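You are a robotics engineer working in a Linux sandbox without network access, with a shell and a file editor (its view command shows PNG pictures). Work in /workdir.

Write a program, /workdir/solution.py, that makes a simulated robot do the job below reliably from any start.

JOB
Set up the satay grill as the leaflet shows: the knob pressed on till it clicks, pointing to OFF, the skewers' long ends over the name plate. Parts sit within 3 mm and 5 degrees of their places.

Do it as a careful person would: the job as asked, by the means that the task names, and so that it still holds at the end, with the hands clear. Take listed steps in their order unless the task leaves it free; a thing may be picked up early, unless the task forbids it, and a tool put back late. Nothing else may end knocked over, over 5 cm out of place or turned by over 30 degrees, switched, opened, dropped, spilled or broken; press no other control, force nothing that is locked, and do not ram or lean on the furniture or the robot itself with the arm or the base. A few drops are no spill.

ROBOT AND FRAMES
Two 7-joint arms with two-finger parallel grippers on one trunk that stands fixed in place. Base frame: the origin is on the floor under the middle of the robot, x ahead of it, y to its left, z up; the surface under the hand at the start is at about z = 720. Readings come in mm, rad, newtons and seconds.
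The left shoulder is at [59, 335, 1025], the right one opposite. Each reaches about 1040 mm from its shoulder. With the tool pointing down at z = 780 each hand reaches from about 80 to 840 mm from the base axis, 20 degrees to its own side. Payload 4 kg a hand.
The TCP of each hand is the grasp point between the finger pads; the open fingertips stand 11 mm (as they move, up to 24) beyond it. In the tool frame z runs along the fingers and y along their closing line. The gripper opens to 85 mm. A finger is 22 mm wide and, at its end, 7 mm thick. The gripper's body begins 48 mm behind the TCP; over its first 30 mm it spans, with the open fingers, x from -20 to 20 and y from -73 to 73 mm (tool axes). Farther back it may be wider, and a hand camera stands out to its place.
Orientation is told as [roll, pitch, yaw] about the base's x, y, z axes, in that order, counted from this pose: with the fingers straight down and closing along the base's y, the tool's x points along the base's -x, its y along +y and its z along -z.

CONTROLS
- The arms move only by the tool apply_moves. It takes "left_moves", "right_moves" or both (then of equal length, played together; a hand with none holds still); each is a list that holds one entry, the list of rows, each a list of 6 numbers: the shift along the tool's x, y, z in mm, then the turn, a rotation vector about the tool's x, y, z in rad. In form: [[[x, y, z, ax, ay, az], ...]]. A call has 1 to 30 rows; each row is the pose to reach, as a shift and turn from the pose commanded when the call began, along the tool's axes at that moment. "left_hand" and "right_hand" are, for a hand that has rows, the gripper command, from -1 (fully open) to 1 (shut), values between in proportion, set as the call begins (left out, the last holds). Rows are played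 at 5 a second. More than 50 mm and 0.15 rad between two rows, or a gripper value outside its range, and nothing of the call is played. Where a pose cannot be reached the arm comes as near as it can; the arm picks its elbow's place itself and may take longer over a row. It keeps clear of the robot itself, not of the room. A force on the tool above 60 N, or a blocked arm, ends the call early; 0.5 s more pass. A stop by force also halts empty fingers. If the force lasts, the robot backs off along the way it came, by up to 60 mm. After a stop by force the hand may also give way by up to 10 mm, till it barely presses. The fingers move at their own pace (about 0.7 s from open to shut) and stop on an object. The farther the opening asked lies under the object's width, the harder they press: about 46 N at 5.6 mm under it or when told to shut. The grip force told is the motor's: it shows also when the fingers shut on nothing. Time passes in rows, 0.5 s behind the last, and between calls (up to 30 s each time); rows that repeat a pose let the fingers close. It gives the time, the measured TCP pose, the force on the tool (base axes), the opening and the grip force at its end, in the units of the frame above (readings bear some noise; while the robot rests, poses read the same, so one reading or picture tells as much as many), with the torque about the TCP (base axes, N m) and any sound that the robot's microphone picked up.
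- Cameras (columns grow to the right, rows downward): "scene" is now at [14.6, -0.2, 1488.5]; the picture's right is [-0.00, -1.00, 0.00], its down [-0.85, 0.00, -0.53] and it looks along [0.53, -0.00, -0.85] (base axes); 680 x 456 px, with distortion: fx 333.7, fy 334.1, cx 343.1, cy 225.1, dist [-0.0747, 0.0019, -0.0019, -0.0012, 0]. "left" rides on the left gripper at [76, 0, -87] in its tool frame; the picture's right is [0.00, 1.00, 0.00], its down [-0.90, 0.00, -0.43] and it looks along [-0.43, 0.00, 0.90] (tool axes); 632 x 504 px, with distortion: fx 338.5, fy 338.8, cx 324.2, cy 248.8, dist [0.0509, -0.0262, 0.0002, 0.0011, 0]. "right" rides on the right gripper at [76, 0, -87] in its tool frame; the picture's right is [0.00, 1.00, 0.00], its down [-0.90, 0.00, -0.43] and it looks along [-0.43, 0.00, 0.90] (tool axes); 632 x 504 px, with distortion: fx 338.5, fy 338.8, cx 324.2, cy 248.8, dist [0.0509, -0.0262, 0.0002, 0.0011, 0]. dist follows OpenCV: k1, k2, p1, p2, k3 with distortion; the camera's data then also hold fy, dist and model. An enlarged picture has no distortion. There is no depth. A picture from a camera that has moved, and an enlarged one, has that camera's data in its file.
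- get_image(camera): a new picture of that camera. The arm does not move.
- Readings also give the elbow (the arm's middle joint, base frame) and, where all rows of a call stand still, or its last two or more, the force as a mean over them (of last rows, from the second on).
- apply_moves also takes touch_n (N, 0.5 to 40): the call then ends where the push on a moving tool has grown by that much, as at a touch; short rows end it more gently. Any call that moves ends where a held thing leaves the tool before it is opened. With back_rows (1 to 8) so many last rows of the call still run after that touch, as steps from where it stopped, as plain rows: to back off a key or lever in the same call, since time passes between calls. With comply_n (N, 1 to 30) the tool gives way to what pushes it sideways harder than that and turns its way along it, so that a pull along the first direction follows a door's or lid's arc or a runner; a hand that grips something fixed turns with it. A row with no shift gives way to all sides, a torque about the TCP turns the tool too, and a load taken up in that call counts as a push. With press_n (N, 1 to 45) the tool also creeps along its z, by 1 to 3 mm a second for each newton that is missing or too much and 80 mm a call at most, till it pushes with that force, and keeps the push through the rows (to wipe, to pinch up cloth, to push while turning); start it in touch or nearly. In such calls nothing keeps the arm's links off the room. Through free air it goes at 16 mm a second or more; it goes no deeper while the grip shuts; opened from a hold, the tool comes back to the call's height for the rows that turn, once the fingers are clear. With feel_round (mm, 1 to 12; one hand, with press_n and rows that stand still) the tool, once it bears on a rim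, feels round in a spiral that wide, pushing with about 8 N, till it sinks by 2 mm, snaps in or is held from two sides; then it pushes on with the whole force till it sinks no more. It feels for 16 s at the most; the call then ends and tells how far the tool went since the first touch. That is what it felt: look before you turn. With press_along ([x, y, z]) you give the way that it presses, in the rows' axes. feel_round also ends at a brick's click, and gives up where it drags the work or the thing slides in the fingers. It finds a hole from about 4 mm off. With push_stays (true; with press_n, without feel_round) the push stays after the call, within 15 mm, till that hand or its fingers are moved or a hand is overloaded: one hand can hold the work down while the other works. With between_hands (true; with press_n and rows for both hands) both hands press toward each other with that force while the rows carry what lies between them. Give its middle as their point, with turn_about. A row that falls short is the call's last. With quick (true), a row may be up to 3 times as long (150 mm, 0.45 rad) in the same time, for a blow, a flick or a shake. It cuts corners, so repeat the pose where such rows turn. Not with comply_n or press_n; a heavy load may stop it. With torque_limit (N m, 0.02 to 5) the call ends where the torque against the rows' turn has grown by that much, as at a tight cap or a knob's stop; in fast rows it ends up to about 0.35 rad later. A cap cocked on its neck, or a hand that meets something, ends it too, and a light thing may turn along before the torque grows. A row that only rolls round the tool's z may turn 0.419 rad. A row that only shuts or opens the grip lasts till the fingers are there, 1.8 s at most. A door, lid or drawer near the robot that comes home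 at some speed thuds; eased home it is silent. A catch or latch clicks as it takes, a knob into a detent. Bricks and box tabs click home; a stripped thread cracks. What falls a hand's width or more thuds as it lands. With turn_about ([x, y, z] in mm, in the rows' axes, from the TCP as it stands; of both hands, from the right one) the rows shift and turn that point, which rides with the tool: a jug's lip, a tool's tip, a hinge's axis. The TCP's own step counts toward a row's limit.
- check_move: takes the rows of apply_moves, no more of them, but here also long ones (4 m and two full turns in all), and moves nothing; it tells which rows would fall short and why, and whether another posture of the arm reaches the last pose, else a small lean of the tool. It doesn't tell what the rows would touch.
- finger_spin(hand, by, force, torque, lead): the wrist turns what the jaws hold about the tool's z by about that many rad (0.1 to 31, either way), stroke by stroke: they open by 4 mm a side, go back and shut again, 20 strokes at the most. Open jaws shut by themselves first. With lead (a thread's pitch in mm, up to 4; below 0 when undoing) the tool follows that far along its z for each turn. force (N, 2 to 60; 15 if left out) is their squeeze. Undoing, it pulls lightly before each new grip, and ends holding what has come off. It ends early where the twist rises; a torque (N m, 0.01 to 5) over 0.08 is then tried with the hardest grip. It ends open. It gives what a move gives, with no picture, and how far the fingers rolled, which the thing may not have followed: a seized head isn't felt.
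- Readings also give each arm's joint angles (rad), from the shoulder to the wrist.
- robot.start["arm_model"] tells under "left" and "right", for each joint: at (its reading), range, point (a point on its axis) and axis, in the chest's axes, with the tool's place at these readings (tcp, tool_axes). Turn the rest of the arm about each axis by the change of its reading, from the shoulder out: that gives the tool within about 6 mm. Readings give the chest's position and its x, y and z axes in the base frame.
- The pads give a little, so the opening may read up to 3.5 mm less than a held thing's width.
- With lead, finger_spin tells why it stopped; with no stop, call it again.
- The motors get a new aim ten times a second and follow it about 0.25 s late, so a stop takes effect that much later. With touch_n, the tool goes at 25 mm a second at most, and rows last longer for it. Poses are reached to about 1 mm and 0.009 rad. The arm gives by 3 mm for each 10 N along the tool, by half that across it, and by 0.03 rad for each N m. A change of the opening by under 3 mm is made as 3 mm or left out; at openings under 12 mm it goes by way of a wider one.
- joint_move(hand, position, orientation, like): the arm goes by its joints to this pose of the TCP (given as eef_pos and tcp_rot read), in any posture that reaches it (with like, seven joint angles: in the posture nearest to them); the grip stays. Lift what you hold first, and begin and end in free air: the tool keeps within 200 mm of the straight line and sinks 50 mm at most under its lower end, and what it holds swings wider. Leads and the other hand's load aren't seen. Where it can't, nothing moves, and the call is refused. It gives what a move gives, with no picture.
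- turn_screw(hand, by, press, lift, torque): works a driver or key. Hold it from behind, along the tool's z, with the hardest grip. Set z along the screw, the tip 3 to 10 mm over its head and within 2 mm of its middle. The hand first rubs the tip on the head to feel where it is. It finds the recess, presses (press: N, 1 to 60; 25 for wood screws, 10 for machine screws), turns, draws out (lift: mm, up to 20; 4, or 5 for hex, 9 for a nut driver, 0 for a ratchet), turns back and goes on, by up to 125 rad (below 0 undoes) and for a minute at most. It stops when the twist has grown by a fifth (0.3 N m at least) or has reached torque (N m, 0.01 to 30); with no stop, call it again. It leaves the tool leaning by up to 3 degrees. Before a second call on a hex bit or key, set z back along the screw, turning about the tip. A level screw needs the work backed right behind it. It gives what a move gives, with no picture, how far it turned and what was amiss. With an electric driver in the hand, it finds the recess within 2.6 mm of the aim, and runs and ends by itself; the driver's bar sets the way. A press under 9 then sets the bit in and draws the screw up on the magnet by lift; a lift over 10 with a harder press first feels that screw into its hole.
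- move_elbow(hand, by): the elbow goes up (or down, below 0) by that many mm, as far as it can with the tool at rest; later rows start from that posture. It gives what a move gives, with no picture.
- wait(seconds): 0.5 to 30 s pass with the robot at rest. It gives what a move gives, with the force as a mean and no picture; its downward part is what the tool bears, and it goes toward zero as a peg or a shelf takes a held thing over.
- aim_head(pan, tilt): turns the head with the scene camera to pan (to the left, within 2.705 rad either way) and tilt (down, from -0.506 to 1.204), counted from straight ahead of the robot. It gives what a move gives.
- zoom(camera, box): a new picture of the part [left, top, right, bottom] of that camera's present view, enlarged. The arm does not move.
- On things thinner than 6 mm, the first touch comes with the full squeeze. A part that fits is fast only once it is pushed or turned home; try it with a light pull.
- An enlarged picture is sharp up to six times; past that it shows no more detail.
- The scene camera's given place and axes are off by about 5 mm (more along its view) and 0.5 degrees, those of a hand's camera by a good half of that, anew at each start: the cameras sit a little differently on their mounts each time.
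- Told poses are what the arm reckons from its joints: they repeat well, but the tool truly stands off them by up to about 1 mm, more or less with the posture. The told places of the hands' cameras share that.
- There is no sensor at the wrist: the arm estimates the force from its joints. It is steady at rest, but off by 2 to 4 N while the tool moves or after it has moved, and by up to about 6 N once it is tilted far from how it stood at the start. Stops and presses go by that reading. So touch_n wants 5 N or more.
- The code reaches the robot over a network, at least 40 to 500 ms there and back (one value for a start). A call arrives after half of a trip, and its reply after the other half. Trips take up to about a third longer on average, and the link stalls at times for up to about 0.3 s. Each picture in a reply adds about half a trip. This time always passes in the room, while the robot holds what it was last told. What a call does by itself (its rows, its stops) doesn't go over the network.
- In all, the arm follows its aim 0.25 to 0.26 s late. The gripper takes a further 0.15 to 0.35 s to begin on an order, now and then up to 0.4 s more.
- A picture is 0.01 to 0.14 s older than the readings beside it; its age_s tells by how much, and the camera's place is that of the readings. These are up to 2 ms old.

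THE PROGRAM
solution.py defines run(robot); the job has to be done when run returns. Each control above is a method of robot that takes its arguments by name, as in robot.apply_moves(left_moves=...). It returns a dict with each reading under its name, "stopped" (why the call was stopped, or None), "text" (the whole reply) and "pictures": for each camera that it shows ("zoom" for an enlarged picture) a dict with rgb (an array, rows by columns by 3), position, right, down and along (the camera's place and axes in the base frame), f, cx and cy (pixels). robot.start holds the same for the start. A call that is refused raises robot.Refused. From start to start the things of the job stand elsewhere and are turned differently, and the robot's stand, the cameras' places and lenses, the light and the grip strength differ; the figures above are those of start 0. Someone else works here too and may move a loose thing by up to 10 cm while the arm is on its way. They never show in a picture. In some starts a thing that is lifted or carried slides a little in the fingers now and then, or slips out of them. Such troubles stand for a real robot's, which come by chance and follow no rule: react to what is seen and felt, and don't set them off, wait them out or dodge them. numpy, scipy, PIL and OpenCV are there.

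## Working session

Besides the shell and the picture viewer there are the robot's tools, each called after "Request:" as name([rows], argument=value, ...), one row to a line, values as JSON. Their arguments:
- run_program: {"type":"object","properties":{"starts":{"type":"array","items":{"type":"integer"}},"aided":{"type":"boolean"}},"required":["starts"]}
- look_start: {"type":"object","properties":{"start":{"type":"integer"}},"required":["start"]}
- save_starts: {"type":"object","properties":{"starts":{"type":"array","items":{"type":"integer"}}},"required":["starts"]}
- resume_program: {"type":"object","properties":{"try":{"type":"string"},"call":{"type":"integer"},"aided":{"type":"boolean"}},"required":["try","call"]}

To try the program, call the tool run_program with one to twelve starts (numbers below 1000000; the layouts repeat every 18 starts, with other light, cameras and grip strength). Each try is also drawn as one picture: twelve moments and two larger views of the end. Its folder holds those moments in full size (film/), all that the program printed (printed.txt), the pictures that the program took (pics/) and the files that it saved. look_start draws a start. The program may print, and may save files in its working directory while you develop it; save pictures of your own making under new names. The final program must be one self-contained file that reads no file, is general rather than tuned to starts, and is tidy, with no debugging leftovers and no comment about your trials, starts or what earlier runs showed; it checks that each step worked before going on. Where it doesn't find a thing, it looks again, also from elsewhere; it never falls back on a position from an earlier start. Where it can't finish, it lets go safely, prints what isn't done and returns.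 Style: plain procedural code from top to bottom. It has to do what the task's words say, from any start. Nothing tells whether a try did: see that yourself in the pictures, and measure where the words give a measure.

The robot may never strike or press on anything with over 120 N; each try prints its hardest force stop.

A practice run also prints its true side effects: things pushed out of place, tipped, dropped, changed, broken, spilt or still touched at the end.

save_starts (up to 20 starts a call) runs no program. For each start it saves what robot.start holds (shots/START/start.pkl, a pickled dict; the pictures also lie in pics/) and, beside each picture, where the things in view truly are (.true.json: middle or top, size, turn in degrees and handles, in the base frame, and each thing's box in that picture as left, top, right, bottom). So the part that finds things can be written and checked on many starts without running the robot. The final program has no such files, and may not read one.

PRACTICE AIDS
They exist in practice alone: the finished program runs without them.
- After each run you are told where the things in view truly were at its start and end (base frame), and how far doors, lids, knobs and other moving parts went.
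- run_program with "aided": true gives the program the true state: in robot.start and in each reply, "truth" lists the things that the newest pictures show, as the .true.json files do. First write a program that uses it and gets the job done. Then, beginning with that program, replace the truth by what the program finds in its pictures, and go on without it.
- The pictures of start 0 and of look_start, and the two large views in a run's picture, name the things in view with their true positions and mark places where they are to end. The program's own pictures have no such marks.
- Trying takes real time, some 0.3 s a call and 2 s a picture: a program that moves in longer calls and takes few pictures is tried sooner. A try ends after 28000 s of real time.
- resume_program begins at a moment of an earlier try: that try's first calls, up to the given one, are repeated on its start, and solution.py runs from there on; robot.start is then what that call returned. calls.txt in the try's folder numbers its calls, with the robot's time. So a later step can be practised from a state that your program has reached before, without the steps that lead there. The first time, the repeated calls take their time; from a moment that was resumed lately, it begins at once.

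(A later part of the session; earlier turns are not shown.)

```bash
cd /workdir; ls; wc -l dev/p*.py; cat b_final.sh b_dev.sh b_x.sh
```

```text
__pycache__
b_aided.sh
b_dev.sh
b_final.sh
b_x.sh
dev
dev_bak1
dev_bak2
mont.py
pics
runs
shots
solution.py
start0
tab.py
   64 dev/p0_head.py
  126 dev/p1_solid.py
  123 dev/p2_shapes.py
  195 dev/p3_edge.py
  237 dev/p4_search.py
  298 dev/p5_motion.py
   81 dev/p6_calib.py
  208 dev/p7_plan.py
  257 dev/p8_flow.py
 1589 total
cd /workdir; cat dev/p0_head.py dev/p1_solid.py dev/p2_shapes.py dev/p3_edge.py dev/p4_search.py dev/p5_motion.py dev/p6_calib.py dev/p7_plan.py dev/p8_flow.py | grep -v -E '^\s*note\(' > solution.py; python3 -m py_compile solution.py
cd /workdir; cat dev/p0_head.py dev/p1_solid.py dev/p2_shapes.py dev/p3_edge.py dev/p4_search.py dev/p5_motion.py dev/p6_calib.py dev/p7_plan.py dev/p8_flow.py dev/x_debug.py > solution.py; python3 -m py_compile solution.py
cd /workdir; cat dev/p0_head.py dev/p1_solid.py dev/p2_shapes.py dev/p3_edge.py dev/p4_search.py dev/p5_motion.py dev/p6_calib.py dev/p7_plan.py dev/p8_flow.py dev/x_debug.py dev/$1.py > solution.py; python3 -m py_compile solution.py
```

```bash
cd /workdir; cat dev/p0_head.py dev/p1_solid.py dev/p2_shapes.py
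```

```text
import functools
import itertools
import re

import numpy as np
import cv2
from scipy.ndimage import grey_dilation
from scipy.optimize import least_squares
from scipy.spatial.transform import Rotation


# ---------------------------------------------------------------- geometry

def turn(axis, degrees):
    axis = np.eye(3)['xyz'.index(axis)] if isinstance(axis, str) else unit(axis)
    return Rotation.from_rotvec(axis * np.radians(degrees)).as_matrix()


def unit(v):
    v = np.asarray(v, float)
    return v / np.maximum(np.linalg.norm(v, axis=-1, keepdims=True), 1e-12)


def frame(place=(0, 0, 0), axes=None):
    pose = np.eye(4)
    pose[:3, 3] = place
    if axes is not None:
        pose[:3, :3] = axes
    return pose


def inverse(pose):
    return frame(-pose[:3, :3].T @ pose[:3, 3], pose[:3, :3].T)


def carry(pose, points):
    return np.asarray(points, float) @ pose[:3, :3].T + pose[:3, 3]


def shifted(pose, by):
    return frame(pose[:3, 3] + by, pose[:3, :3])


def nudged(pose, step):
    """The pose shifted by step[:3] and turned about its own origin by the rotation vector step[3:]."""
    return frame(pose[:3, 3] + step[:3], Rotation.from_rotvec(step[3:]).as_matrix() @ pose[:3, :3])


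def difference(pose, origin):
    """The step that nudges origin into pose."""
    spin = Rotation.from_matrix(pose[:3, :3] @ origin[:3, :3].T).as_rotvec()
    return np.r_[pose[:3, 3] - origin[:3, 3], spin]


def heading(pose):
    return np.degrees(np.arctan2(pose[1, 0], pose[0, 0]))


def roll_of(pose):
    return np.degrees(np.arctan2(pose[2, 1], pose[2, 2]))


def angle_between(a, b):
    return np.degrees(np.arccos(np.clip(unit(a) @ unit(b), -1, 1)))


# ---------------------------------------------------------------- building shapes from convex solids

def loft(rings, paint=None, hides=True, traced=True):
    """A convex solid through rings of equally many corners: its face planes and its edges with their two faces."""
    rings = np.asarray(rings, float)
    middle = rings.mean((0, 1))

    def planes_of(faces):
        centre = faces.mean(-2, keepdims=True)
        normal = unit(np.cross(faces - centre, np.roll(faces, -1, -2) - centre).sum(-2))
        normal *= np.sign((normal * (centre[..., 0, :] - middle)).sum(-1, keepdims=True))
        return np.concatenate([normal, -(normal * centre[..., 0, :]).sum(-1, keepdims=True)], -1)

    before = np.roll(rings, 1, 1)
    sides = planes_of(np.stack([before[:-1], rings[:-1], rings[1:], before[1:]], 2))
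    caps = planes_of(rings[[0, -1]])
    bands = np.concatenate([caps[:1, None] + 0 * sides[:1], sides, caps[1:, None] + 0 * sides[:1]])[..., :3]
    round_edges = np.stack([before, rings, bands[:-1], bands[1:]], 2)
    long_edges = np.stack([rings[:-1], rings[1:], bands[1:-1], np.roll(bands[1:-1], -1, 1)], 2)
    return dict(planes=np.concatenate([caps, sides.reshape(-1, 4)]), corners=rings.reshape(-1, 3),
                edges=np.concatenate([round_edges, long_edges]).reshape(-1, 4, 3), paint=paint, hides=hides, traced=traced)


def ring(outline, axis, at):
    return np.insert(np.asarray(outline, float), 'xyz'.index(axis), at, axis=1)


def prism(outline, axis, start, end, **more):
    return loft([ring(outline, axis, start), ring(outline, axis, end)], **more)


def rectangle(xs, ys, radius=0):
    """An outline, with rounded corners if a radius is given."""
    (x0, x1), (y0, y1) = sorted(xs), sorted(ys)
    centres = [(x1 - radius, y1 - radius), (x0 + radius, y1 - radius), (x0 + radius, y0 + radius), (x1 - radius, y0 + radius)]
    angles = np.radians([0, 30, 60, 90] if radius else [0])
    return np.array([(x + radius * np.cos(a + k * np.pi / 2), y + radius * np.sin(a + k * np.pi / 2))
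                     for k, (x, y) in enumerate(centres) for a in angles])


def circle(x, y, radius, n):
    angles = np.arange(n) * 2 * np.pi / n
    return np.c_[x + radius * np.cos(angles), y + radius * np.sin(angles)]


def block(xs, ys, zs, **more):
    return prism(rectangle(xs, ys), 'z', *zs, **more)


def rounded_block(xs, ys, zs, radius, **more):
    """A block whose upright and top edges are rounded."""
    rings = [ring(rectangle(xs, ys, radius), 'z', zs[0])]
    for a in np.radians([0, 30, 60, 85]):
        inset = radius * (1 - np.cos(a))
        outline = rectangle((xs[0] + inset, xs[1] - inset), (ys[0] + inset, ys[1] - inset), radius - inset)
        rings.append(ring(outline, 'z', zs[1] - radius * (1 - np.sin(a))))
    return loft(rings, **more)


def round_solid(axis, centre, profile, n, **more):
    """A solid of revolution; the profile lists (place along the axis, radius)."""
    return loft([ring(circle(*centre, radius, n), axis, at) for at, radius in profile], **more)


def mark(outline, z, paint=None):
    """A flat printed figure or the mouth of a hole, facing up."""
    corners = ring(outline, 'z', z)
    edges = [[a, b, (0, 0, 1), (0, 0, 1)] for a, b in zip(np.roll(corners, 1, 0), corners)]
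    return dict(planes=None, edges=np.array(edges, float), corners=corners, paint=paint, hides=False, traced=True)


def points_along(edges, spacing):
    """Evenly spaced points on the edges: each point's edge, its place and the length that it stands for."""
    length = np.linalg.norm(edges[:, 1] - edges[:, 0], axis=1)
    counts = np.where(length > 0.3, np.ceil(length / spacing), 0).astype(int)
    index = np.repeat(np.arange(len(edges)), counts)
    part = (np.arange(len(index)) - np.repeat(np.cumsum(counts) - counts, counts) + 0.5) / counts[index]
    return index, edges[index, 0] + part[:, None] * (edges[index, 1] - edges[index, 0]), length[index] / counts[index]


def shape(solids, spacing):
    """Solids joined into one shape, with points along those edges that can show in a picture."""
    edges = np.concatenate([s['edges'] for s in solids if s['traced']])
    owner = np.concatenate([[i] * len(s['edges']) for i, s in enumerate(solids) if s['traced']])
    index, points, length = points_along(edges, spacing)
    keep = np.ones(len(index), bool)
    for i, solid in enumerate(solids):
        if solid['hides']:
            normals = solid['planes'][:, :3].T
            heights = points @ normals + solid['planes'][:, 3]
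            flush = (np.abs(heights) < 0.02) & (np.maximum(edges[index, 2] @ normals, edges[index, 3] @ normals) > 0.98)
            outside = heights.max(1)
            keep &= (owner[index] == i) | (outside > 0.02) | ((outside > -0.05) & ~flush.any(1))
    index = index[keep]
    a, b = edges[index, 2], edges[index, 3]
    printed = np.array([s['planes'] is None for s in solids])[owner[index]]
    bodies = [s for s in solids if s['hides']]
    hull = np.concatenate([np.r_[s['corners'], points_along(s['edges'], 4 * spacing)[1]] for s in bodies])
    hull = hull[np.unique(np.round(hull / spacing), axis=0, return_index=True)[1]]
    return dict(points=points[keep], along=unit(edges[index, 1] - edges[index, 0]), faces=(a, b),
                length=length[keep], sharp=printed | ((a * b).sum(1) < 0.8), solids=solids,
                planes=np.concatenate([s['planes'] for s in bodies]).astype(np.float32),
                starts=np.cumsum([0] + [len(s['planes']) for s in bodies[:-1]]),
                hull=hull, box=np.array([hull.min(0), hull.max(0)]), radius=np.linalg.norm(hull, axis=1).max())


def distances(model, pose, points, within=25):
    """About how far each point is from the shape (below 0: inside), up to a limit."""
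    points = carry(inverse(pose), points)
    near = ((points > model['box'][0] - within) & (points < model['box'][1] + within)).all(1)
    result = np.full(len(points), float(within))
    if near.any():
        heights = points[near].astype(np.float32) @ model['planes'][:, :3].T + model['planes'][:, 3]
        result[near] = np.minimum(np.maximum.reduceat(heights, model['starts'], axis=1).min(1), within)
    return result


def clearance(model, pose, others):
    """The least gap between a shape and some others, each given with its pose."""
    points = carry(pose, model['hull'])
    gap = 25
    for other, where in others:
        gap = min(gap, distances(other, where, points).min(), distances(model, pose, carry(where, other['hull'])).min())
    return gap


# ---------------------------------------------------------------- the kit, in mm
# Grill frame: the middle of the firebox, on the board; x from the name plate to the back, y away from the console.
# Part frames: x along the part's grip, z up as the part is fitted.

BOARD_LEVEL = 735
WALL = -516
TABLE = (-255, 400), (WALL, 480), (-60, -15)
BOARD = (-215, 115), (-466, 414), (-15, 0)
PLATTER = (-205, 105), (200, 410), (0, 4)
LEAFLET = 118, 130


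def grill_shape():
    solids = [rounded_block((-104.5, 104.5), (-210.8, -133.5), (13.5, 80), 4.4, paint='red'),
              mark(rectangle((-99.5, 10), (-205.9, -138.3)), 80.1, paint='black'),
              mark([(-23.2, -176.6), (-11.2, -172.2), (-23.2, -167.8)], 80.2),
              round_solid('z', (-60, -172.2), [(80, 3), (90, 3), (92, 2)], 12),
              round_solid('z', (0, -115), [(36, 4), (45, 4), (48, 2.5)], 12),
              block((-55, 55), (-130, 130), (12, 20))]
    solids += [mark(rectangle((x, x + 3.9), (-195.9, -148.2)), 80.1) for x in 22.1 + 14.05 * np.arange(6)]
    for s in (-1, 1):
        solids += [block((-55, 55), (s * 130, s * 133), (12, 85)),
                   block((s * 55, s * 58), (-133, 133), (12, 82.5)),
                   block((s * 55, s * 69), (-133, 133), (82.5, 85), paint='steel'),
                   block((s * 43, s * 55), (-130, 130), (55.3, 58)),
                   prism([(s * 130, 20), (s * 100, 20), (s * 100, 28.5), (s * 104.2, 36), (s * 130, 36)], 'x', -20, 20),
                   block((s * 40.5, s * 46), (-100, 100), (20, 28), traced=False),
                   block((s * 9, s * 14), (110, 122), (36, 55), traced=False)]
        solids += [prism([(y - 3, 58), (y + 3, 58), (y + 3, 62), (y, 68), (y - 3, 62)], 'x', s * 44, s * 55)
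                   for y in (-126, -42, 42, 126)]
        solids += [round_solid('z', (s * 62, y), [(85, 2.5), (96, 2.5), (98, 1.5)], 12) for y in (-124.1, 124.1)]
    return shape(solids, 3)


def bench_shape():
    """What the hands keep off: board, table, platter, burner rests, the wall beside them and the leaflet behind."""
    solids = [block(*TABLE), block(*BOARD), block(*PLATTER),
              block((-500, 500), (-600, WALL), (-60, 900)),
              prism([(LEAFLET[0], -15), (230, 300), (400, 300), (400, -15)], 'y', WALL, LEAFLET[1])]
    solids += [block((-196 + s * 9, -196 + s * 18), (y - 6, y + 6), (0, 23)) for s in (-1, 1) for y in (-36, 104)]
    return shape(solids, 6)


def liner_shape():
    solids = [loft([ring(rectangle((-98, 98), (-38, 38), 5.8), 'z', 0), ring(rectangle((-99.1, 99.1), (-39.1, 39.1), 5.8), 'z', 10.1)], hides=False),
              rounded_block((-39.4, 39.4), (-5.9, 5.9), (1.5, 17.8), 1, paint='steel'),
              block((-96, 96), (-36, 36), (0.2, 1.5), paint='steel', traced=False)]
    for s in (-1, 1):
        solids += [block((-94, 94), (s * 37, s * 37.8), (0.2, 9.5), traced=False),
                   block((s * 97, s * 97.8), (-34, 34), (0.2, 9.5), traced=False)]
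    return shape(solids, 2)


def burner_shape():
    solids = [round_solid('x', (0, 0), [(-123.3, 8), (113, 8)], 24, paint='steel'),
              round_solid('z', (115, 0), [(-13.9, 9.45), (6.5, 9.45), (7.5, 9), (8, 8)], 24, paint='brass')]
    solids += [mark(circle(x, 0, 1.3, 6), 8.1) for x in 95.1 - 7.51 * np.arange(27)]
    return shape(solids, 2)


def tent_shape():
    solids = [rounded_block((-16, 16), (-3, 3), (15, 32), 1, paint='steel')]
    for s in (-1, 1):
        solids += [block((-38.1, 38.1), (s * 42, s * 54.1), (0, 2.1), paint='steel'),
                   prism([(0, 14.7), (s * 42, 0), (s * 42, 2.1), (0, 16.8)], 'x', -38.1, 38.1, paint='steel')]
    return shape(solids, 2)


def rail_shape():
    solids = [block((-117, 117), (-5, 5), (0, 16), paint='mirror')]
    solids += [prism([(x - 16.9, 16), (x + 16.9, 16), (x + 9.1, 26), (x - 9.1, 26)], 'y', -3, 3, paint='mirror') for x in range(-76, 77, 38)]
    for s in (-1, 1):
        solids += [block((s * 117, s * 131), (-6.45, 6.45), (0, 7.7)),
                   mark(circle(s * 124.1, 0, 3.15, 14), 7.75),
                   prism([(s * 97.2, 16), (s * 117, 16), (s * 117, 26), (s * 105, 26)], 'y', -3, 3, paint='mirror')]
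    return shape(solids, 2)


def knob_shape():
    return shape([round_solid('z', (0, 0), [(0, 18), (13, 18)], 32, paint='black'),
                  rounded_block((-17.5, 17.5), (-5.95, 5.95), (12, 28), 2, paint='black'),
                  mark([(1.8, -3.9), (16.5, 0), (1.8, 3.9)], 28.4, paint='white')], 1)


def skewer_shape():
    """The origin is the middle of the meat; the long end points along x."""
    return shape([round_solid('x', (0, 0), [(-76.5, 0.3), (-67, 1.75), (115.2, 1.75)], 12, paint='bamboo'),
                  round_solid('x', (0, 0), [(-43, 4), (-38, 8.5), (32, 8.5), (43, 3)], 12, paint='meat', traced=False)], 2)


def fingertip(opening):
    """How far the fingertips stand beyond the TCP."""
    return np.sqrt(57.15 ** 2 - (opening / 2 - 5.8) ** 2) - 32.4


@functools.lru_cache(maxsize=None)
def hand_shape(opening):
    """The gripper with its linkage, camera and wrist, in the tool frame."""
    tip, y = fingertip(opening), opening / 2
    swing = np.arcsin(36.7 / 57.15) - np.arcsin((y - 5.8) / 57.15)
    knuckle = np.array([30.6, -82.8]) + 31.8 * np.array([np.cos(swing - 0.13), np.sin(swing - 0.13)])
    joint = np.array([y + 25.7, tip - 51.2])
    out = 7 * unit((joint - knuckle)[::-1] * (1, -1))
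    link = [joint + out, joint + (0, 7), (y, tip - 46), (12, -83), (31, -92), knuckle - (0, 7), knuckle + (6, -3), knuckle + out]
    link = cv2.convexHull(np.array(link, np.float32))[:, 0]
    solids = [prism([(-20, -48), (20, -48), (40, -80), (-40, -80)], 'x', -15, 15, traced=False),
              block((-38, 38), (-43, 43), (-140, -80), traced=False),
              block((62, 94), (-16, 16), (-120, -80), traced=False),
              block((0, 90), (-48, 48), (-195, -155), traced=False),
              round_solid('z', (0, 0), [(-340, 47), (-140, 47)], 8, traced=False)]
    for s in (-1, 1):
        solids += [prism(rectangle((-10.7, 10.7), (tip - 39.7, tip), 4), 'y', s * y, s * (y + 6.75)),
                   prism([(s * (y + 6.8), tip - 6), (s * (y + 12.5), tip - 8), (s * (y + 14.5), tip - 44), (s * (y + 6.8), tip - 44)], 'x', -7.5, 7.5, traced=False),
                   prism(link * (s, 1), 'x', -13, 13, traced=False),
                   prism([(s * (y + 1), tip - 52), (s * (y + 14), tip - 47), (s * 19, -76), (s * 6, -80)], 'x', -19.5, 19.5, traced=False)]
    return shape(solids, 1.5)


SHAPES = dict(grill=grill_shape(), bench=bench_shape(), liner=liner_shape(), burner=burner_shape(), tent=tent_shape(),
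              rail=rail_shape(), knob=knob_shape(), skewer=skewer_shape())
SHAPES.update(fallen_burner=SHAPES['burner'], fallen_rail=SHAPES['rail'], leaning_rail=SHAPES['rail'])
```

```bash
cd /workdir; cat dev/p3_edge.py dev/p4_search.py
```

```text
# ---------------------------------------------------------------- pictures and edges

RANDOM = np.random.default_rng(0)


def make_view(picture, mount=None):
    """A picture freed of distortion, with its camera; mount is the camera's true pose as seen from its told pose."""
    told = frame(picture['position'], np.column_stack([picture['right'], picture['down'], picture['along']]))
    told[:3, :3] = Rotation.from_matrix(told[:3, :3]).as_matrix()
    rgb = np.asarray(picture['rgb'], np.float32)
    lens = np.array([[picture['f'], 0, picture['cx']], [0, picture.get('fy', picture['f']), picture['cy']], [0, 0, 1]])
    if np.any(picture.get('dist')):
        bent, dist, size = lens, np.array(picture['dist'], float), rgb.shape[1::-1]
        lens = cv2.getOptimalNewCameraMatrix(bent, dist, size, 0)[0]
        maps = cv2.initUndistortRectifyMap(bent, dist, None, lens, size, cv2.CV_32FC1)
        rgb = cv2.remap(rgb, *maps, cv2.INTER_LANCZOS4, borderMode=cv2.BORDER_REPLICATE).clip(0, 255)
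    red, green, blue = cv2.split(np.log(cv2.GaussianBlur(rgb, (0, 0), 0.6) + 24))
    tones = cv2.merge([(red + green + blue) / 3, 1.2 * (red - blue), 1.2 * (red + blue) - 2.4 * green])
    tones[..., 1:] = cv2.GaussianBlur(tones[..., 1:], (0, 0), 0.6)
    grey = np.abs(tones[..., 1:]).max(-1) < 0.22
    if grey.mean() > 0.01:
        tones[..., 1:] -= np.median(tones[grey, 1:], axis=0)
    return dict(told=told, pose=told if mount is None else told @ mount, lens=lens, rgb=rgb, tones=tones, blockers=[])


def project(view, points):
    """Pixels and depths of points."""
    seen = carry(inverse(view['pose']), points) @ view['lens'].T
    return seen[..., :2] / np.maximum(seen[..., 2:], 1), seen[..., 2]


def in_picture(view, pixels, depth, margin=3):
    height, width = view['rgb'].shape[:2]
    return (depth > 20) & (pixels > margin).all(-1) & (pixels < (width - 1 - margin, height - 1 - margin)).all(-1)


def hidden_by(model, pose, eye, points, slack=0.4):
    """Which points the shape hides from the eye."""
    back = inverse(pose)
    eye, points = carry(back, eye), carry(back, points)
    rays = eye - points
    length = np.linalg.norm(rays, axis=1)
    rays /= length[:, None]
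    hidden = np.zeros(len(points), bool)
    near = np.linalg.norm(np.cross(points, rays), axis=1) < model['radius']
    if near.any():
        normals = model['planes'][:, :3].T
        gap = points[near].astype(np.float32) @ normals + model['planes'][:, 3] + 0.05
        rate = rays[near].astype(np.float32) @ normals
        rate[rate == 0] = 1e-9
        cut = -gap / rate
        enter = np.maximum.reduceat(np.where(rate < 0, cut, -1e9), model['starts'], axis=1)
        leave = np.minimum.reduceat(np.where(rate > 0, cut, 1e9), model['starts'], axis=1)
        hidden[near] = (np.maximum(enter, slack) < np.minimum(leave, length[near, None] - 30)).any(1)
    return hidden


def outline_points(view, model, pose, others=()):
    """The shape's edge points that show in the view."""
    eye = view['pose'][:3, 3]
    sight = unit(carry(inverse(pose), eye) - model['points'])
    a, b = [(sight * face).sum(1) for face in model['faces']]
    shows = (a * b < 0) | (model['sharp'] & (np.minimum(a, b) > 0))
    shows &= np.abs((sight * model['along']).sum(1)) < 0.97
    index = np.flatnonzero(shows)
    points = carry(pose, model['points'][index])
    index = index[in_picture(view, *project(view, points))]
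    for blocker, where in [(model, pose), *view['blockers'], *others]:
        if len(index):
            index = index[~hidden_by(blocker, where, eye, carry(pose, model['points'][index]))]
    return index


def pixel_frames(view, model, pose, index):
    """For edge points: place, pixel, and the edge's direction and normal in the picture."""
    points = carry(pose, model['points'][index])
    pixels = project(view, points)[0]
    along = unit(project(view, points + 0.1 * model['along'][index] @ pose[:3, :3].T)[0] - pixels)
    return points, pixels, along, along[:, ::-1] * (1, -1)


def shares(lengths, along):
    """Weights for edge points by which the few edges across a long part count as much as the many along it."""
    common = ((along @ ((along.T * lengths) @ along)) * along).sum(1) / lengths.sum()
    weights = lengths / (common + 0.06)
    return weights * lengths.sum() / weights.sum()


def sample(image, pixels):
    pixels = pixels.astype(np.float32)
    flat = pixels.reshape(len(pixels), -1, 2)
    values = cv2.remap(image, flat[..., 0], flat[..., 1], cv2.INTER_LINEAR, borderMode=cv2.BORDER_REPLICATE)
    return values.reshape(pixels.shape[:-1] + image.shape[2:])


def edge_peaks(view, pixels, along, normal, reach):
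    """The picture's edges that run along a model edge, at half-pixel steps across it: offsets, trust and strength."""
    offsets = np.arange(-2 * int(np.ceil(reach)) - 3, 2 * int(np.ceil(reach)) + 4) / 2
    line = pixels[:, None] + offsets[:, None] * normal[:, None]
    strips = [sample(view['tones'], line + k * along[:, None]) for k in (-1.5, 0, 1.5)]
    mean = sum(strips) / 3
    across = np.linalg.norm(mean[:, 4:] - mean[:, :-4], axis=-1) / 2
    lengthwise = np.linalg.norm(strips[2] - strips[0], axis=-1)[:, 3:-3] / 3
    before, middle, after = across[:, :-2], across[:, 1:-1], across[:, 2:]
    clean = np.maximum(middle - 1.2 * lengthwise, 0) * (middle >= before) * (middle > after)
    fine = np.clip(0.25 * (before - after) / np.minimum(before - 2 * middle + after, -1e-6), -0.3, 0.3)
    return offsets[3:-3] + fine, clean ** 2 / (clean ** 2 + 0.025 ** 2), middle


def nearest_edges(view, pixels, along, normal, reach):
    """For each point the offset of the likeliest edge within reach, and the trust in it."""
    offsets, trust, strength = edge_peaks(view, pixels, along, normal, reach)
    best = np.arange(len(pixels)), (trust * (0.15 + strength) ** 0.5 * np.exp(-(offsets / reach) ** 2)).argmax(1)
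    return offsets[best], trust[best]


def edge_slopes(view, pose, points, normal):
    """How many pixels the points move across their edges as the pose is nudged."""
    pixels = project(view, points)[0]
    slopes = np.stack([((project(view, points + 0.05 * e)[0] - pixels) * normal).sum(1) / 0.05 for e in np.eye(3)], 1)
    return np.c_[slopes, np.cross(points - pose[:3, 3], slopes)]


def doubt_axes(pose, doubt):
    """The nudges that stand for a doubt given in mm and degrees along the pose's own axes."""
    return np.kron(np.eye(2), pose[:3, :3]) * np.r_[doubt[:3], np.radians(doubt[3:])]


def sweep(views, model, pose, doubt, others=()):
    """The pose within the doubt whose edges meet most of the pictures' edges."""
    axes, rows, peaks, lengths = doubt_axes(pose, doubt), [], [], []
    for view in views:
        index = outline_points(view, model, pose, others)
        index = index[::1 + len(index) // 400]
        if len(index) > 3:
            points, pixels, along, normal = pixel_frames(view, model, pose, index)
            rows.append(edge_slopes(view, pose, points, normal) @ axes)
            peaks.append(edge_peaks(view, pixels, along, normal, 32)[1])
            lengths.append(shares(model['length'][index], along))
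    if not rows:
        return pose
    rows, peaks, lengths = map(np.concatenate, (rows, peaks, lengths))
    scale, tries = np.linalg.norm(rows, axis=1).mean(), np.zeros((1, 6))
    for spread in (1.2, 0.5, 0.2, 0.08):
        tries = np.r_[tries, tries[RANDOM.integers(len(tries), size=2000)] + spread * RANDOM.normal(size=(2000, 6))]
        width = np.clip(0.5 * spread * scale, 1.2, 4)
        wide = grey_dilation(peaks, structure=-(np.arange(-8, 9)[None] / 2 / width) ** 2)
        cells = np.clip(np.rint(2 * tries @ rows.T).astype(int) + 64, 0, 128)
        merit = wide[np.arange(len(rows)), cells] @ lengths / max(lengths.sum(), 100) - 0.006 * (tries ** 2).sum(1)
        tries = tries[np.argsort(-merit)[:60]]
    return nudged(pose, axes @ tries[0])


def refine(views, model, pose, doubt, others=(), expected=None):
    """Pull a nearly right pose onto the pictures' edges; the doubt ties it to the expected one."""
    expected = pose if expected is None else expected
    axes = doubt_axes(expected, doubt)
    tie = np.linalg.inv(axes @ axes.T)
    shown = [outline_points(view, model, pose, others) for view in views]
    for reach in (3, 2.5, 2, 1.5, 1.2, 1.2):
        stiffness, pull = tie.copy(), tie @ difference(expected, pose)
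        for view, index in zip(views, shown):
            if len(index) > 3:
                points, pixels, along, normal = pixel_frames(view, model, pose, index)
                rows = edge_slopes(view, pose, points, normal)
                miss, trust = nearest_edges(view, pixels, along, normal, reach)
                share = model['length'][index] / max(model['length'][index].sum(), 100)
                weight = 200 * share * trust / (1 + (2 * miss / reach) ** 2) ** 2
                stiffness += rows.T @ (rows * weight[:, None])
                pull += rows.T @ (weight * miss)
        pose = nudged(pose, np.linalg.solve(stiffness, pull))
    return pose


def align(views, model, pose, doubt, others=()):
    """Fit a pose that is known within the doubt to the pictures."""
    return refine(views, model, sweep(views, model, pose, doubt, others), doubt, others, pose)


def agreement(views, model, pose, others=()):
    """The share of the shape's visible edges that the pictures bear out, and their length in mm.
    Any straight line passes for an edge along the shape, so those across it have to be borne out as well."""
    found, total = np.zeros(2), np.zeros(2)
    for view in views:
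        index = outline_points(view, model, pose, others)
        if len(index) > 3:
            _, pixels, along, normal = pixel_frames(view, model, pose, index)
            miss, trust = nearest_edges(view, pixels, along, normal, 2)
            weights = np.array([shares(model['length'][index], along), model['length'][index] * (1 - model['along'][index, 0] ** 2)])
            found += weights @ (trust * np.exp(-(miss / 1.1) ** 2))
            total += weights.sum(1)
    share = found[0] / max(total[0], 1)
    return min(share, 1.2 * (found[1] + 20 * share) / (total[1] + 20)), total[0]


# ---------------------------------------------------------------- searching pictures for things

# The middle and the spread of each paint, as brightness, red against blue, and purple against green.
PAINTS = dict(steel=((4.95, 0.03, 0), (1.1, 0.22, 0.2)), black=((3.8, 0, 0), (0.75, 0.22, 0.2)), white=((5.5, 0, 0), (0.7, 0.3, 0.25)),
              brass=((5.0, 1.3, -0.55), (0.8, 0.6, 0.4)), red=((4.7, 1.2, 0.65), (0.8, 0.65, 0.45)),
              meat=((5.1, 0.9, -0.18), (0.65, 0.3, 0.25)), bamboo=((5.3, 0.35, -0.35), (0.6, 0.28, 0.25)),
              mirror=((4.9, 0.17, 0.12), (1.15, 0.48, 0.25)))
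SYMMETRIC = ('liner', 'tent', 'rail')
RESTING_HEIGHT = dict(burner=24, skewer=9, fallen_burner=9.5, fallen_rail=6.3, leaning_rail=4.5)
RESTING_ROLL = dict(fallen_burner=90, fallen_rail=101, leaning_rail=45)
# Moves that leave a shape looking much the same: any roll of the tube, a shift of the rail by whole teeth.
LOOKALIKES = dict(burner=[frame(axes=turn('x', roll)) for roll in range(30, 360, 30)],
                  rail=[frame((38 * teeth, 0, 0)) for teeth in (-3, -2, -1, 1, 2, 3)])
LEVEL = (2, 2, 0.7, 0.2, 0.2, 1.5)
TILTED = (2, 2, 2.5, 3, 3, 2)


@functools.lru_cache(maxsize=None)
def cues(kind):
    """What shows of a shape from above: pairs of points along its edges, and each paint's points with their weight."""
    model, choice, rest = SHAPES[kind], np.random.default_rng(1).choice, frame(axes=turn('x', RESTING_ROLL.get(kind, 0)))
    above = dict(pose=frame((0, 0, 500), turn('x', 180)), lens=np.array([[1, 0, 9], [0, 1, 9], [0, 0, 1]]), rgb=np.zeros((19, 19)), blockers=[])
    index = outline_points(above, model, rest)
    weights = np.cumsum(shares(model['length'][index], unit(carry(rest, model['along'][index])[:, :2])))
    index = index[np.searchsorted(weights, (np.arange(72) + 0.5) / 72 * weights[-1])]
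    solids = sorted((s for s in model['solids'] if s['paint']), key=lambda s: s['corners'][:, 2].max())
    labels = np.zeros((1000, 1000), np.uint8)
    for k, solid in enumerate(solids):
        cv2.fillConvexPoly(labels, cv2.convexHull(np.rint(2 * solid['corners'][:, :2] + 500).astype(np.int32)), k + 1)
    heights, paints = np.array([0] + [s['corners'][:, 2].mean() for s in solids]), {}
    for paint in sorted({s['paint'] for s in solids}):
        area = np.isin(labels, [k + 1 for k, s in enumerate(solids) if s['paint'] == paint]).astype(np.uint8)
        rows, columns = np.nonzero(cv2.erode(area, np.ones((4, 4), np.uint8)))
        some = choice(len(rows), 8 + int(len(rows) ** 0.3))
        paints[paint] = np.c_[columns[some] / 2 - 250, rows[some] / 2 - 250, heights[labels[rows[some], columns[some]]]], len(rows) ** 0.25
    return (model['points'][index], model['points'][index] + 0.5 * model['along'][index]), paints


def open_area(view, others):
    """1 for the pixels that neither the hand nor one of the other things covers."""
    mask = np.ones(view['rgb'].shape[:2], np.float32)
    for model, pose in [*view['blockers'], *others]:
        for solid in model['solids']:
            pixels, depth = project(view, carry(pose, solid['corners']))
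            if depth.min() > 10:
                cv2.fillConvexPoly(mask, cv2.convexHull(np.rint(pixels).astype(np.int32)), 0)
    return mask


def paint_map(view, paint):
    middle, spread = np.float32(PAINTS[paint])
    return 1 / (1 + (((view['tones'] - middle) / spread) ** 2).sum(-1) ** 2)


def edge_map(view, blur):
    """The picture's edges as blurred vectors of their doubled direction, at most 1 long."""
    across, down = [cv2.Sobel(view['tones'], cv2.CV_32F, dx, 1 - dx) / 8 for dx in (1, 0)]
    field = cv2.merge([(down ** 2 - across ** 2).sum(-1), -2 * (across * down).sum(-1)])
    field = cv2.GaussianBlur(field / (np.linalg.norm(field, axis=-1, keepdims=True) + 0.04 ** 2), (0, 0), blur) * np.hypot(1, 0.7 * blur)
    return field / np.maximum(np.linalg.norm(field, axis=-1, keepdims=True), 1)


def pixels_of(view, poses, points):
    """The pixels of a shape's points in many poses, as complex numbers."""
    camera = (view['lens'] @ inverse(view['pose'])[:3] @ poses).astype(np.float32)
    seen = camera[..., :3] @ points.T.astype(np.float32) + camera[..., 3:]
    return (seen[:, 0] + 1j * seen[:, 1]) / np.maximum(seen[:, 2], 1)


def values_at(image, pixels):
    return cv2.remap(image, pixels.real.copy(), pixels.imag.copy(), cv2.INTER_LINEAR)


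def batches(poses):
    return np.array_split(poses, 1 + len(poses) // 4000)


def paint_shares(views, masks, kind, poses):
    """For many poses: how well the pictures show the shape's paints where they should be."""
    total = weights = 0
    for paint, (points, weight) in cues(kind)[1].items():
        sums = 0
        for view, mask in zip(views, masks):
            image = cv2.merge([paint_map(view, paint) * mask, mask])
            sums += np.concatenate([values_at(image, pixels_of(view, some, points)).mean(1) for some in batches(poses)])
        total, weights = total + weight * np.log(0.1 + 0.9 * (sums[:, 0] + 0.05) / np.maximum(sums[:, 1] + 0.1, 0.6)), weights + weight
    return np.exp(total / weights)


def edge_shares(views, masks, kind, poses, blur, stride=1):
    """For many poses: how well the pictures show the shape's edges, within a blur in mm."""
    sums = 0
    for view, mask in zip(views, masks):
        scale = view['lens'][0, 0] / np.linalg.norm(poses[:, :3, 3] - view['pose'][:3, 3], axis=1).mean()
        image, found = np.dstack([edge_map(view, max(blur * scale, 0.7)) * mask[..., None], mask]), []
        for some in batches(poses):
            pixels, beside = [pixels_of(view, some, points[::stride]) for points in cues(kind)[0]]
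            values, doubled = values_at(image, pixels), (beside - pixels) ** 2
            along = np.maximum(values[..., 0] * doubled.real + values[..., 1] * doubled.imag, 0) / (np.abs(doubled) + 1e-9)
            found.append(np.c_[along.mean(1), values[..., 2].mean(1)])
        sums += np.concatenate(found)
    return sums[:, 0] / np.maximum(sums[:, 1], 0.6)


def merits(views, masks, kind, poses, blur, stride=1):
    return (0.2 + edge_shares(views, masks, kind, poses, blur, stride)) * paint_shares(views, masks, kind, poses)


def distinct(kind, poses, scores, count):
    """The best poses, leaving out those much like a better one."""
    kept, order = [], np.argsort(-scores)
    fold = 2 if kind in SYMMETRIC else 1
    headings = np.exp(1j * fold * np.arctan2(poses[:, 1, 0], poses[:, 0, 0]))
    while len(order) and len(kept) < count:
        kept.append(order[0])
        apart = np.linalg.norm(poses[order, :2, 3] - poses[order[0], :2, 3], axis=1) > 15
        order = order[apart | (np.abs(headings[order] - headings[order[0]]) > 0.6)]
    return poses[kept]


def anneal(views, masks, kind, poses, spread):
    """Improve each pose by ever smaller random steps (mm, degrees) about the shape's middle; also gives their merits."""
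    middle = frame(SHAPES[kind]['box'].mean(0))
    for size in (1, 0.8, 0.6, 0.4, 0.25, 0.15):
        steps = size * RANDOM.normal(size=(len(poses), 160, 6)) * spread
        steps[:, 0] = 0
        tries = np.repeat(poses @ middle, 160, axis=0)
        tries[:, :3, 3] += steps[..., :3].reshape(-1, 3)
        tries[:, :3, :3] = Rotation.from_rotvec(np.radians(steps[..., 3:].reshape(-1, 3))).as_matrix() @ tries[:, :3, :3]
        tries = tries @ inverse(middle)
        scores = merits(views, masks, kind, tries, 2.5 * size).reshape(len(poses), -1)
        poses = tries.reshape(len(poses), -1, 4, 4)[np.arange(len(poses)), scores.argmax(1)]
    return poses, scores.max(1)


def likeness(views, kind, pose, others):
    """How surely the pictures show the shape in this pose, from 0 to 1; paint that the other things hide doesn't count."""
    points = carry(pose, np.concatenate([points for points, _ in cues(kind)[1].values()]))
    masks = [open_area(view, ()) for view in views]
    for (view, mask), (model, where) in itertools.product(zip(views, masks), others):
        for x, y in project(view, points[hidden_by(model, where, view['pose'][:3, 3], points, 4)])[0]:
            cv2.circle(mask, (round(x), round(y)), 2, 0, -1)
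    edges, length = agreement(views, SHAPES[kind], pose, others)
    return edges * paint_shares(views, masks, kind, pose[None])[0] * min(1, length / 80)


def grid(middle, within, step):
    """Places on a level square."""
    x, y = np.meshgrid(*[np.arange(-within, within + 1, step)] * 2)
    return np.c_[x.ravel(), y.ravel(), np.zeros(x.size)] + middle


def spread_over(places, poses):
    """Each of the poses shifted by each of the places."""
    result = np.tile(poses, (len(places), 1, 1))
    result[:, :3, 3] += np.repeat(places, len(poses), axis=0)
    return result


def turned(kind, middle=0, within=180):
    """Level poses at the origin, turned in steps that suit the shape's size."""
    within = min(within, 90) if kind in SYMMETRIC else within
    count = np.ceil(within * SHAPES[kind]['radius'] / 600)
    rest = turn('x', RESTING_ROLL.get(kind, 0))
    return np.array([frame(axes=turn('z', middle + within * k / count) @ rest) for k in np.arange(-count, count)])


def lying(kind, middle, within):
    """Unturned poses, in the bench's frame, of the shape lying on the table, the board or the platter near a place."""
    places = grid(middle, within, 5)
    places[:, 2] = np.nan
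    for xs, ys, zs in (TABLE, BOARD, PLATTER):
        places[((places[:, :2] > (xs[0], ys[0])) & (places[:, :2] < (xs[1], ys[1]))).all(1), 2] = zs[1]
    places = places[np.isfinite(places[:, 2]) & ((places[:, 0] < LEAFLET[0]) | (places[:, 1] > LEAFLET[1]))]
    return spread_over(places, [frame((0, 0, RESTING_HEIGHT.get(kind, 0)))])


def tipped(kind, middle, within):
    """Poses, in the bench's frame, in which the shape has tipped over an edge of the board near a place."""
    leaning, poses = [], []
    for level in turned(kind):
        reach = carry(level, SHAPES[kind]['hull'])[:, 0].max()
        for over in reach * np.array([0.1, 0.35, 0.7]):
            tilt = np.degrees(np.arcsin(min(-BOARD[2][0] / (over + reach), 0.8)))
            leaning.append(frame(axes=turn('y', tilt)) @ shifted(level, (over, 0, RESTING_HEIGHT.get(kind, 0))))
    corners = ring(rectangle(*BOARD[:2]), 'z', 0)
    for k in range(4):
        edge = np.linspace(corners[k - 1], corners[k], int(np.linalg.norm(corners[k] - corners[k - 1]) / 5))
        poses.append(spread_over(edge[np.abs(edge - middle)[:, :2].max(1) < within], frame(axes=turn('z', 90 * k)) @ leaning))
    return np.concatenate(poses)


def painted(views, masks, kind, poses):
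    """Those poses in which some view shows the shape's main paint at its middle."""
    paint, (points, _) = max(cues(kind)[1].items(), key=lambda item: item[1][1])
    middles, shown = poses[:, :3, 3] + points[:, 2].mean() * poses[:, :3, 2], np.zeros(len(poses), bool)
    for view, mask in zip(views, masks):
        pixels, depth = project(view, middles)
        inside = in_picture(view, pixels, depth)
        shown[inside] |= cv2.dilate(paint_map(view, paint) * mask, np.ones((5, 5)))[tuple(pixels[inside, ::-1].astype(int).T)] > 0.4
    return poses[shown]


def apart(kind, fits, count):
    """The best of the fits (likeness, pose), leaving out those that take up the room of a better one."""
    model, result = SHAPES[kind], []
    for score, pose in sorted(fits, key=lambda fit: -fit[0]):
        if all(clearance(model, pose, [(model, better)]) > -1 and np.linalg.norm(pose[:3, 3] - better[:3, 3]) > 12 for _, better in result):
            result.append((score, pose))
    return result[:count]


def best_fits(views, kind, level, tilted, others, count=1):
    """The shape fitted near level and near tilted poses, as (likeness, pose), the best first; the other things may hide it."""
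    model, fits = SHAPES[kind], []
    for poses, doubt, handicap in ((level, LEVEL, 0), (tilted, TILTED, 0.15 if kind == 'skewer' else 0.06)):
        for pose in poses:
            pose = align(views, model, pose, doubt * np.repeat([1, max(1, 80 / model['radius'])], 3), others)
            fits.append((likeness(views, kind, pose, others) - handicap, pose))
    for (_, pose), move in itertools.product(apart(kind, fits, count), LOOKALIKES.get(kind.split('_')[-1], ())):
        pose = align(views, model, pose @ move, (1.5, 1.5, 1.5, 8, 0.7, 0.7), others)
        fits.append((likeness(views, kind, pose, others) - 0.07, pose))
    return apart(kind, fits, count)


def search(views, masks, kind, poses, others, count=1):
    """The best fits of the shape in any of the level poses or tilted near them."""
    if not len(poses):
        return []
    poses = poses[np.argsort(-merits(views, masks, kind, poses, 3.5, 5))[:6000]]
    poses = distinct(kind, poses, merits(views, masks, kind, poses, 3), 12 + 4 * count)
    swing = 250 / SHAPES[kind]['radius']
    level = distinct(kind, *anneal(views, masks, kind, poses, (3, 3, 0, 0, 0, swing)), 1 + 2 * count)
    tilted = distinct(kind, *anneal(views, masks, kind, level, (4, 4, 4, 3 + swing, 3 + swing, swing)), count)
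    return best_fits(views, kind, level, tilted, others, count)
```

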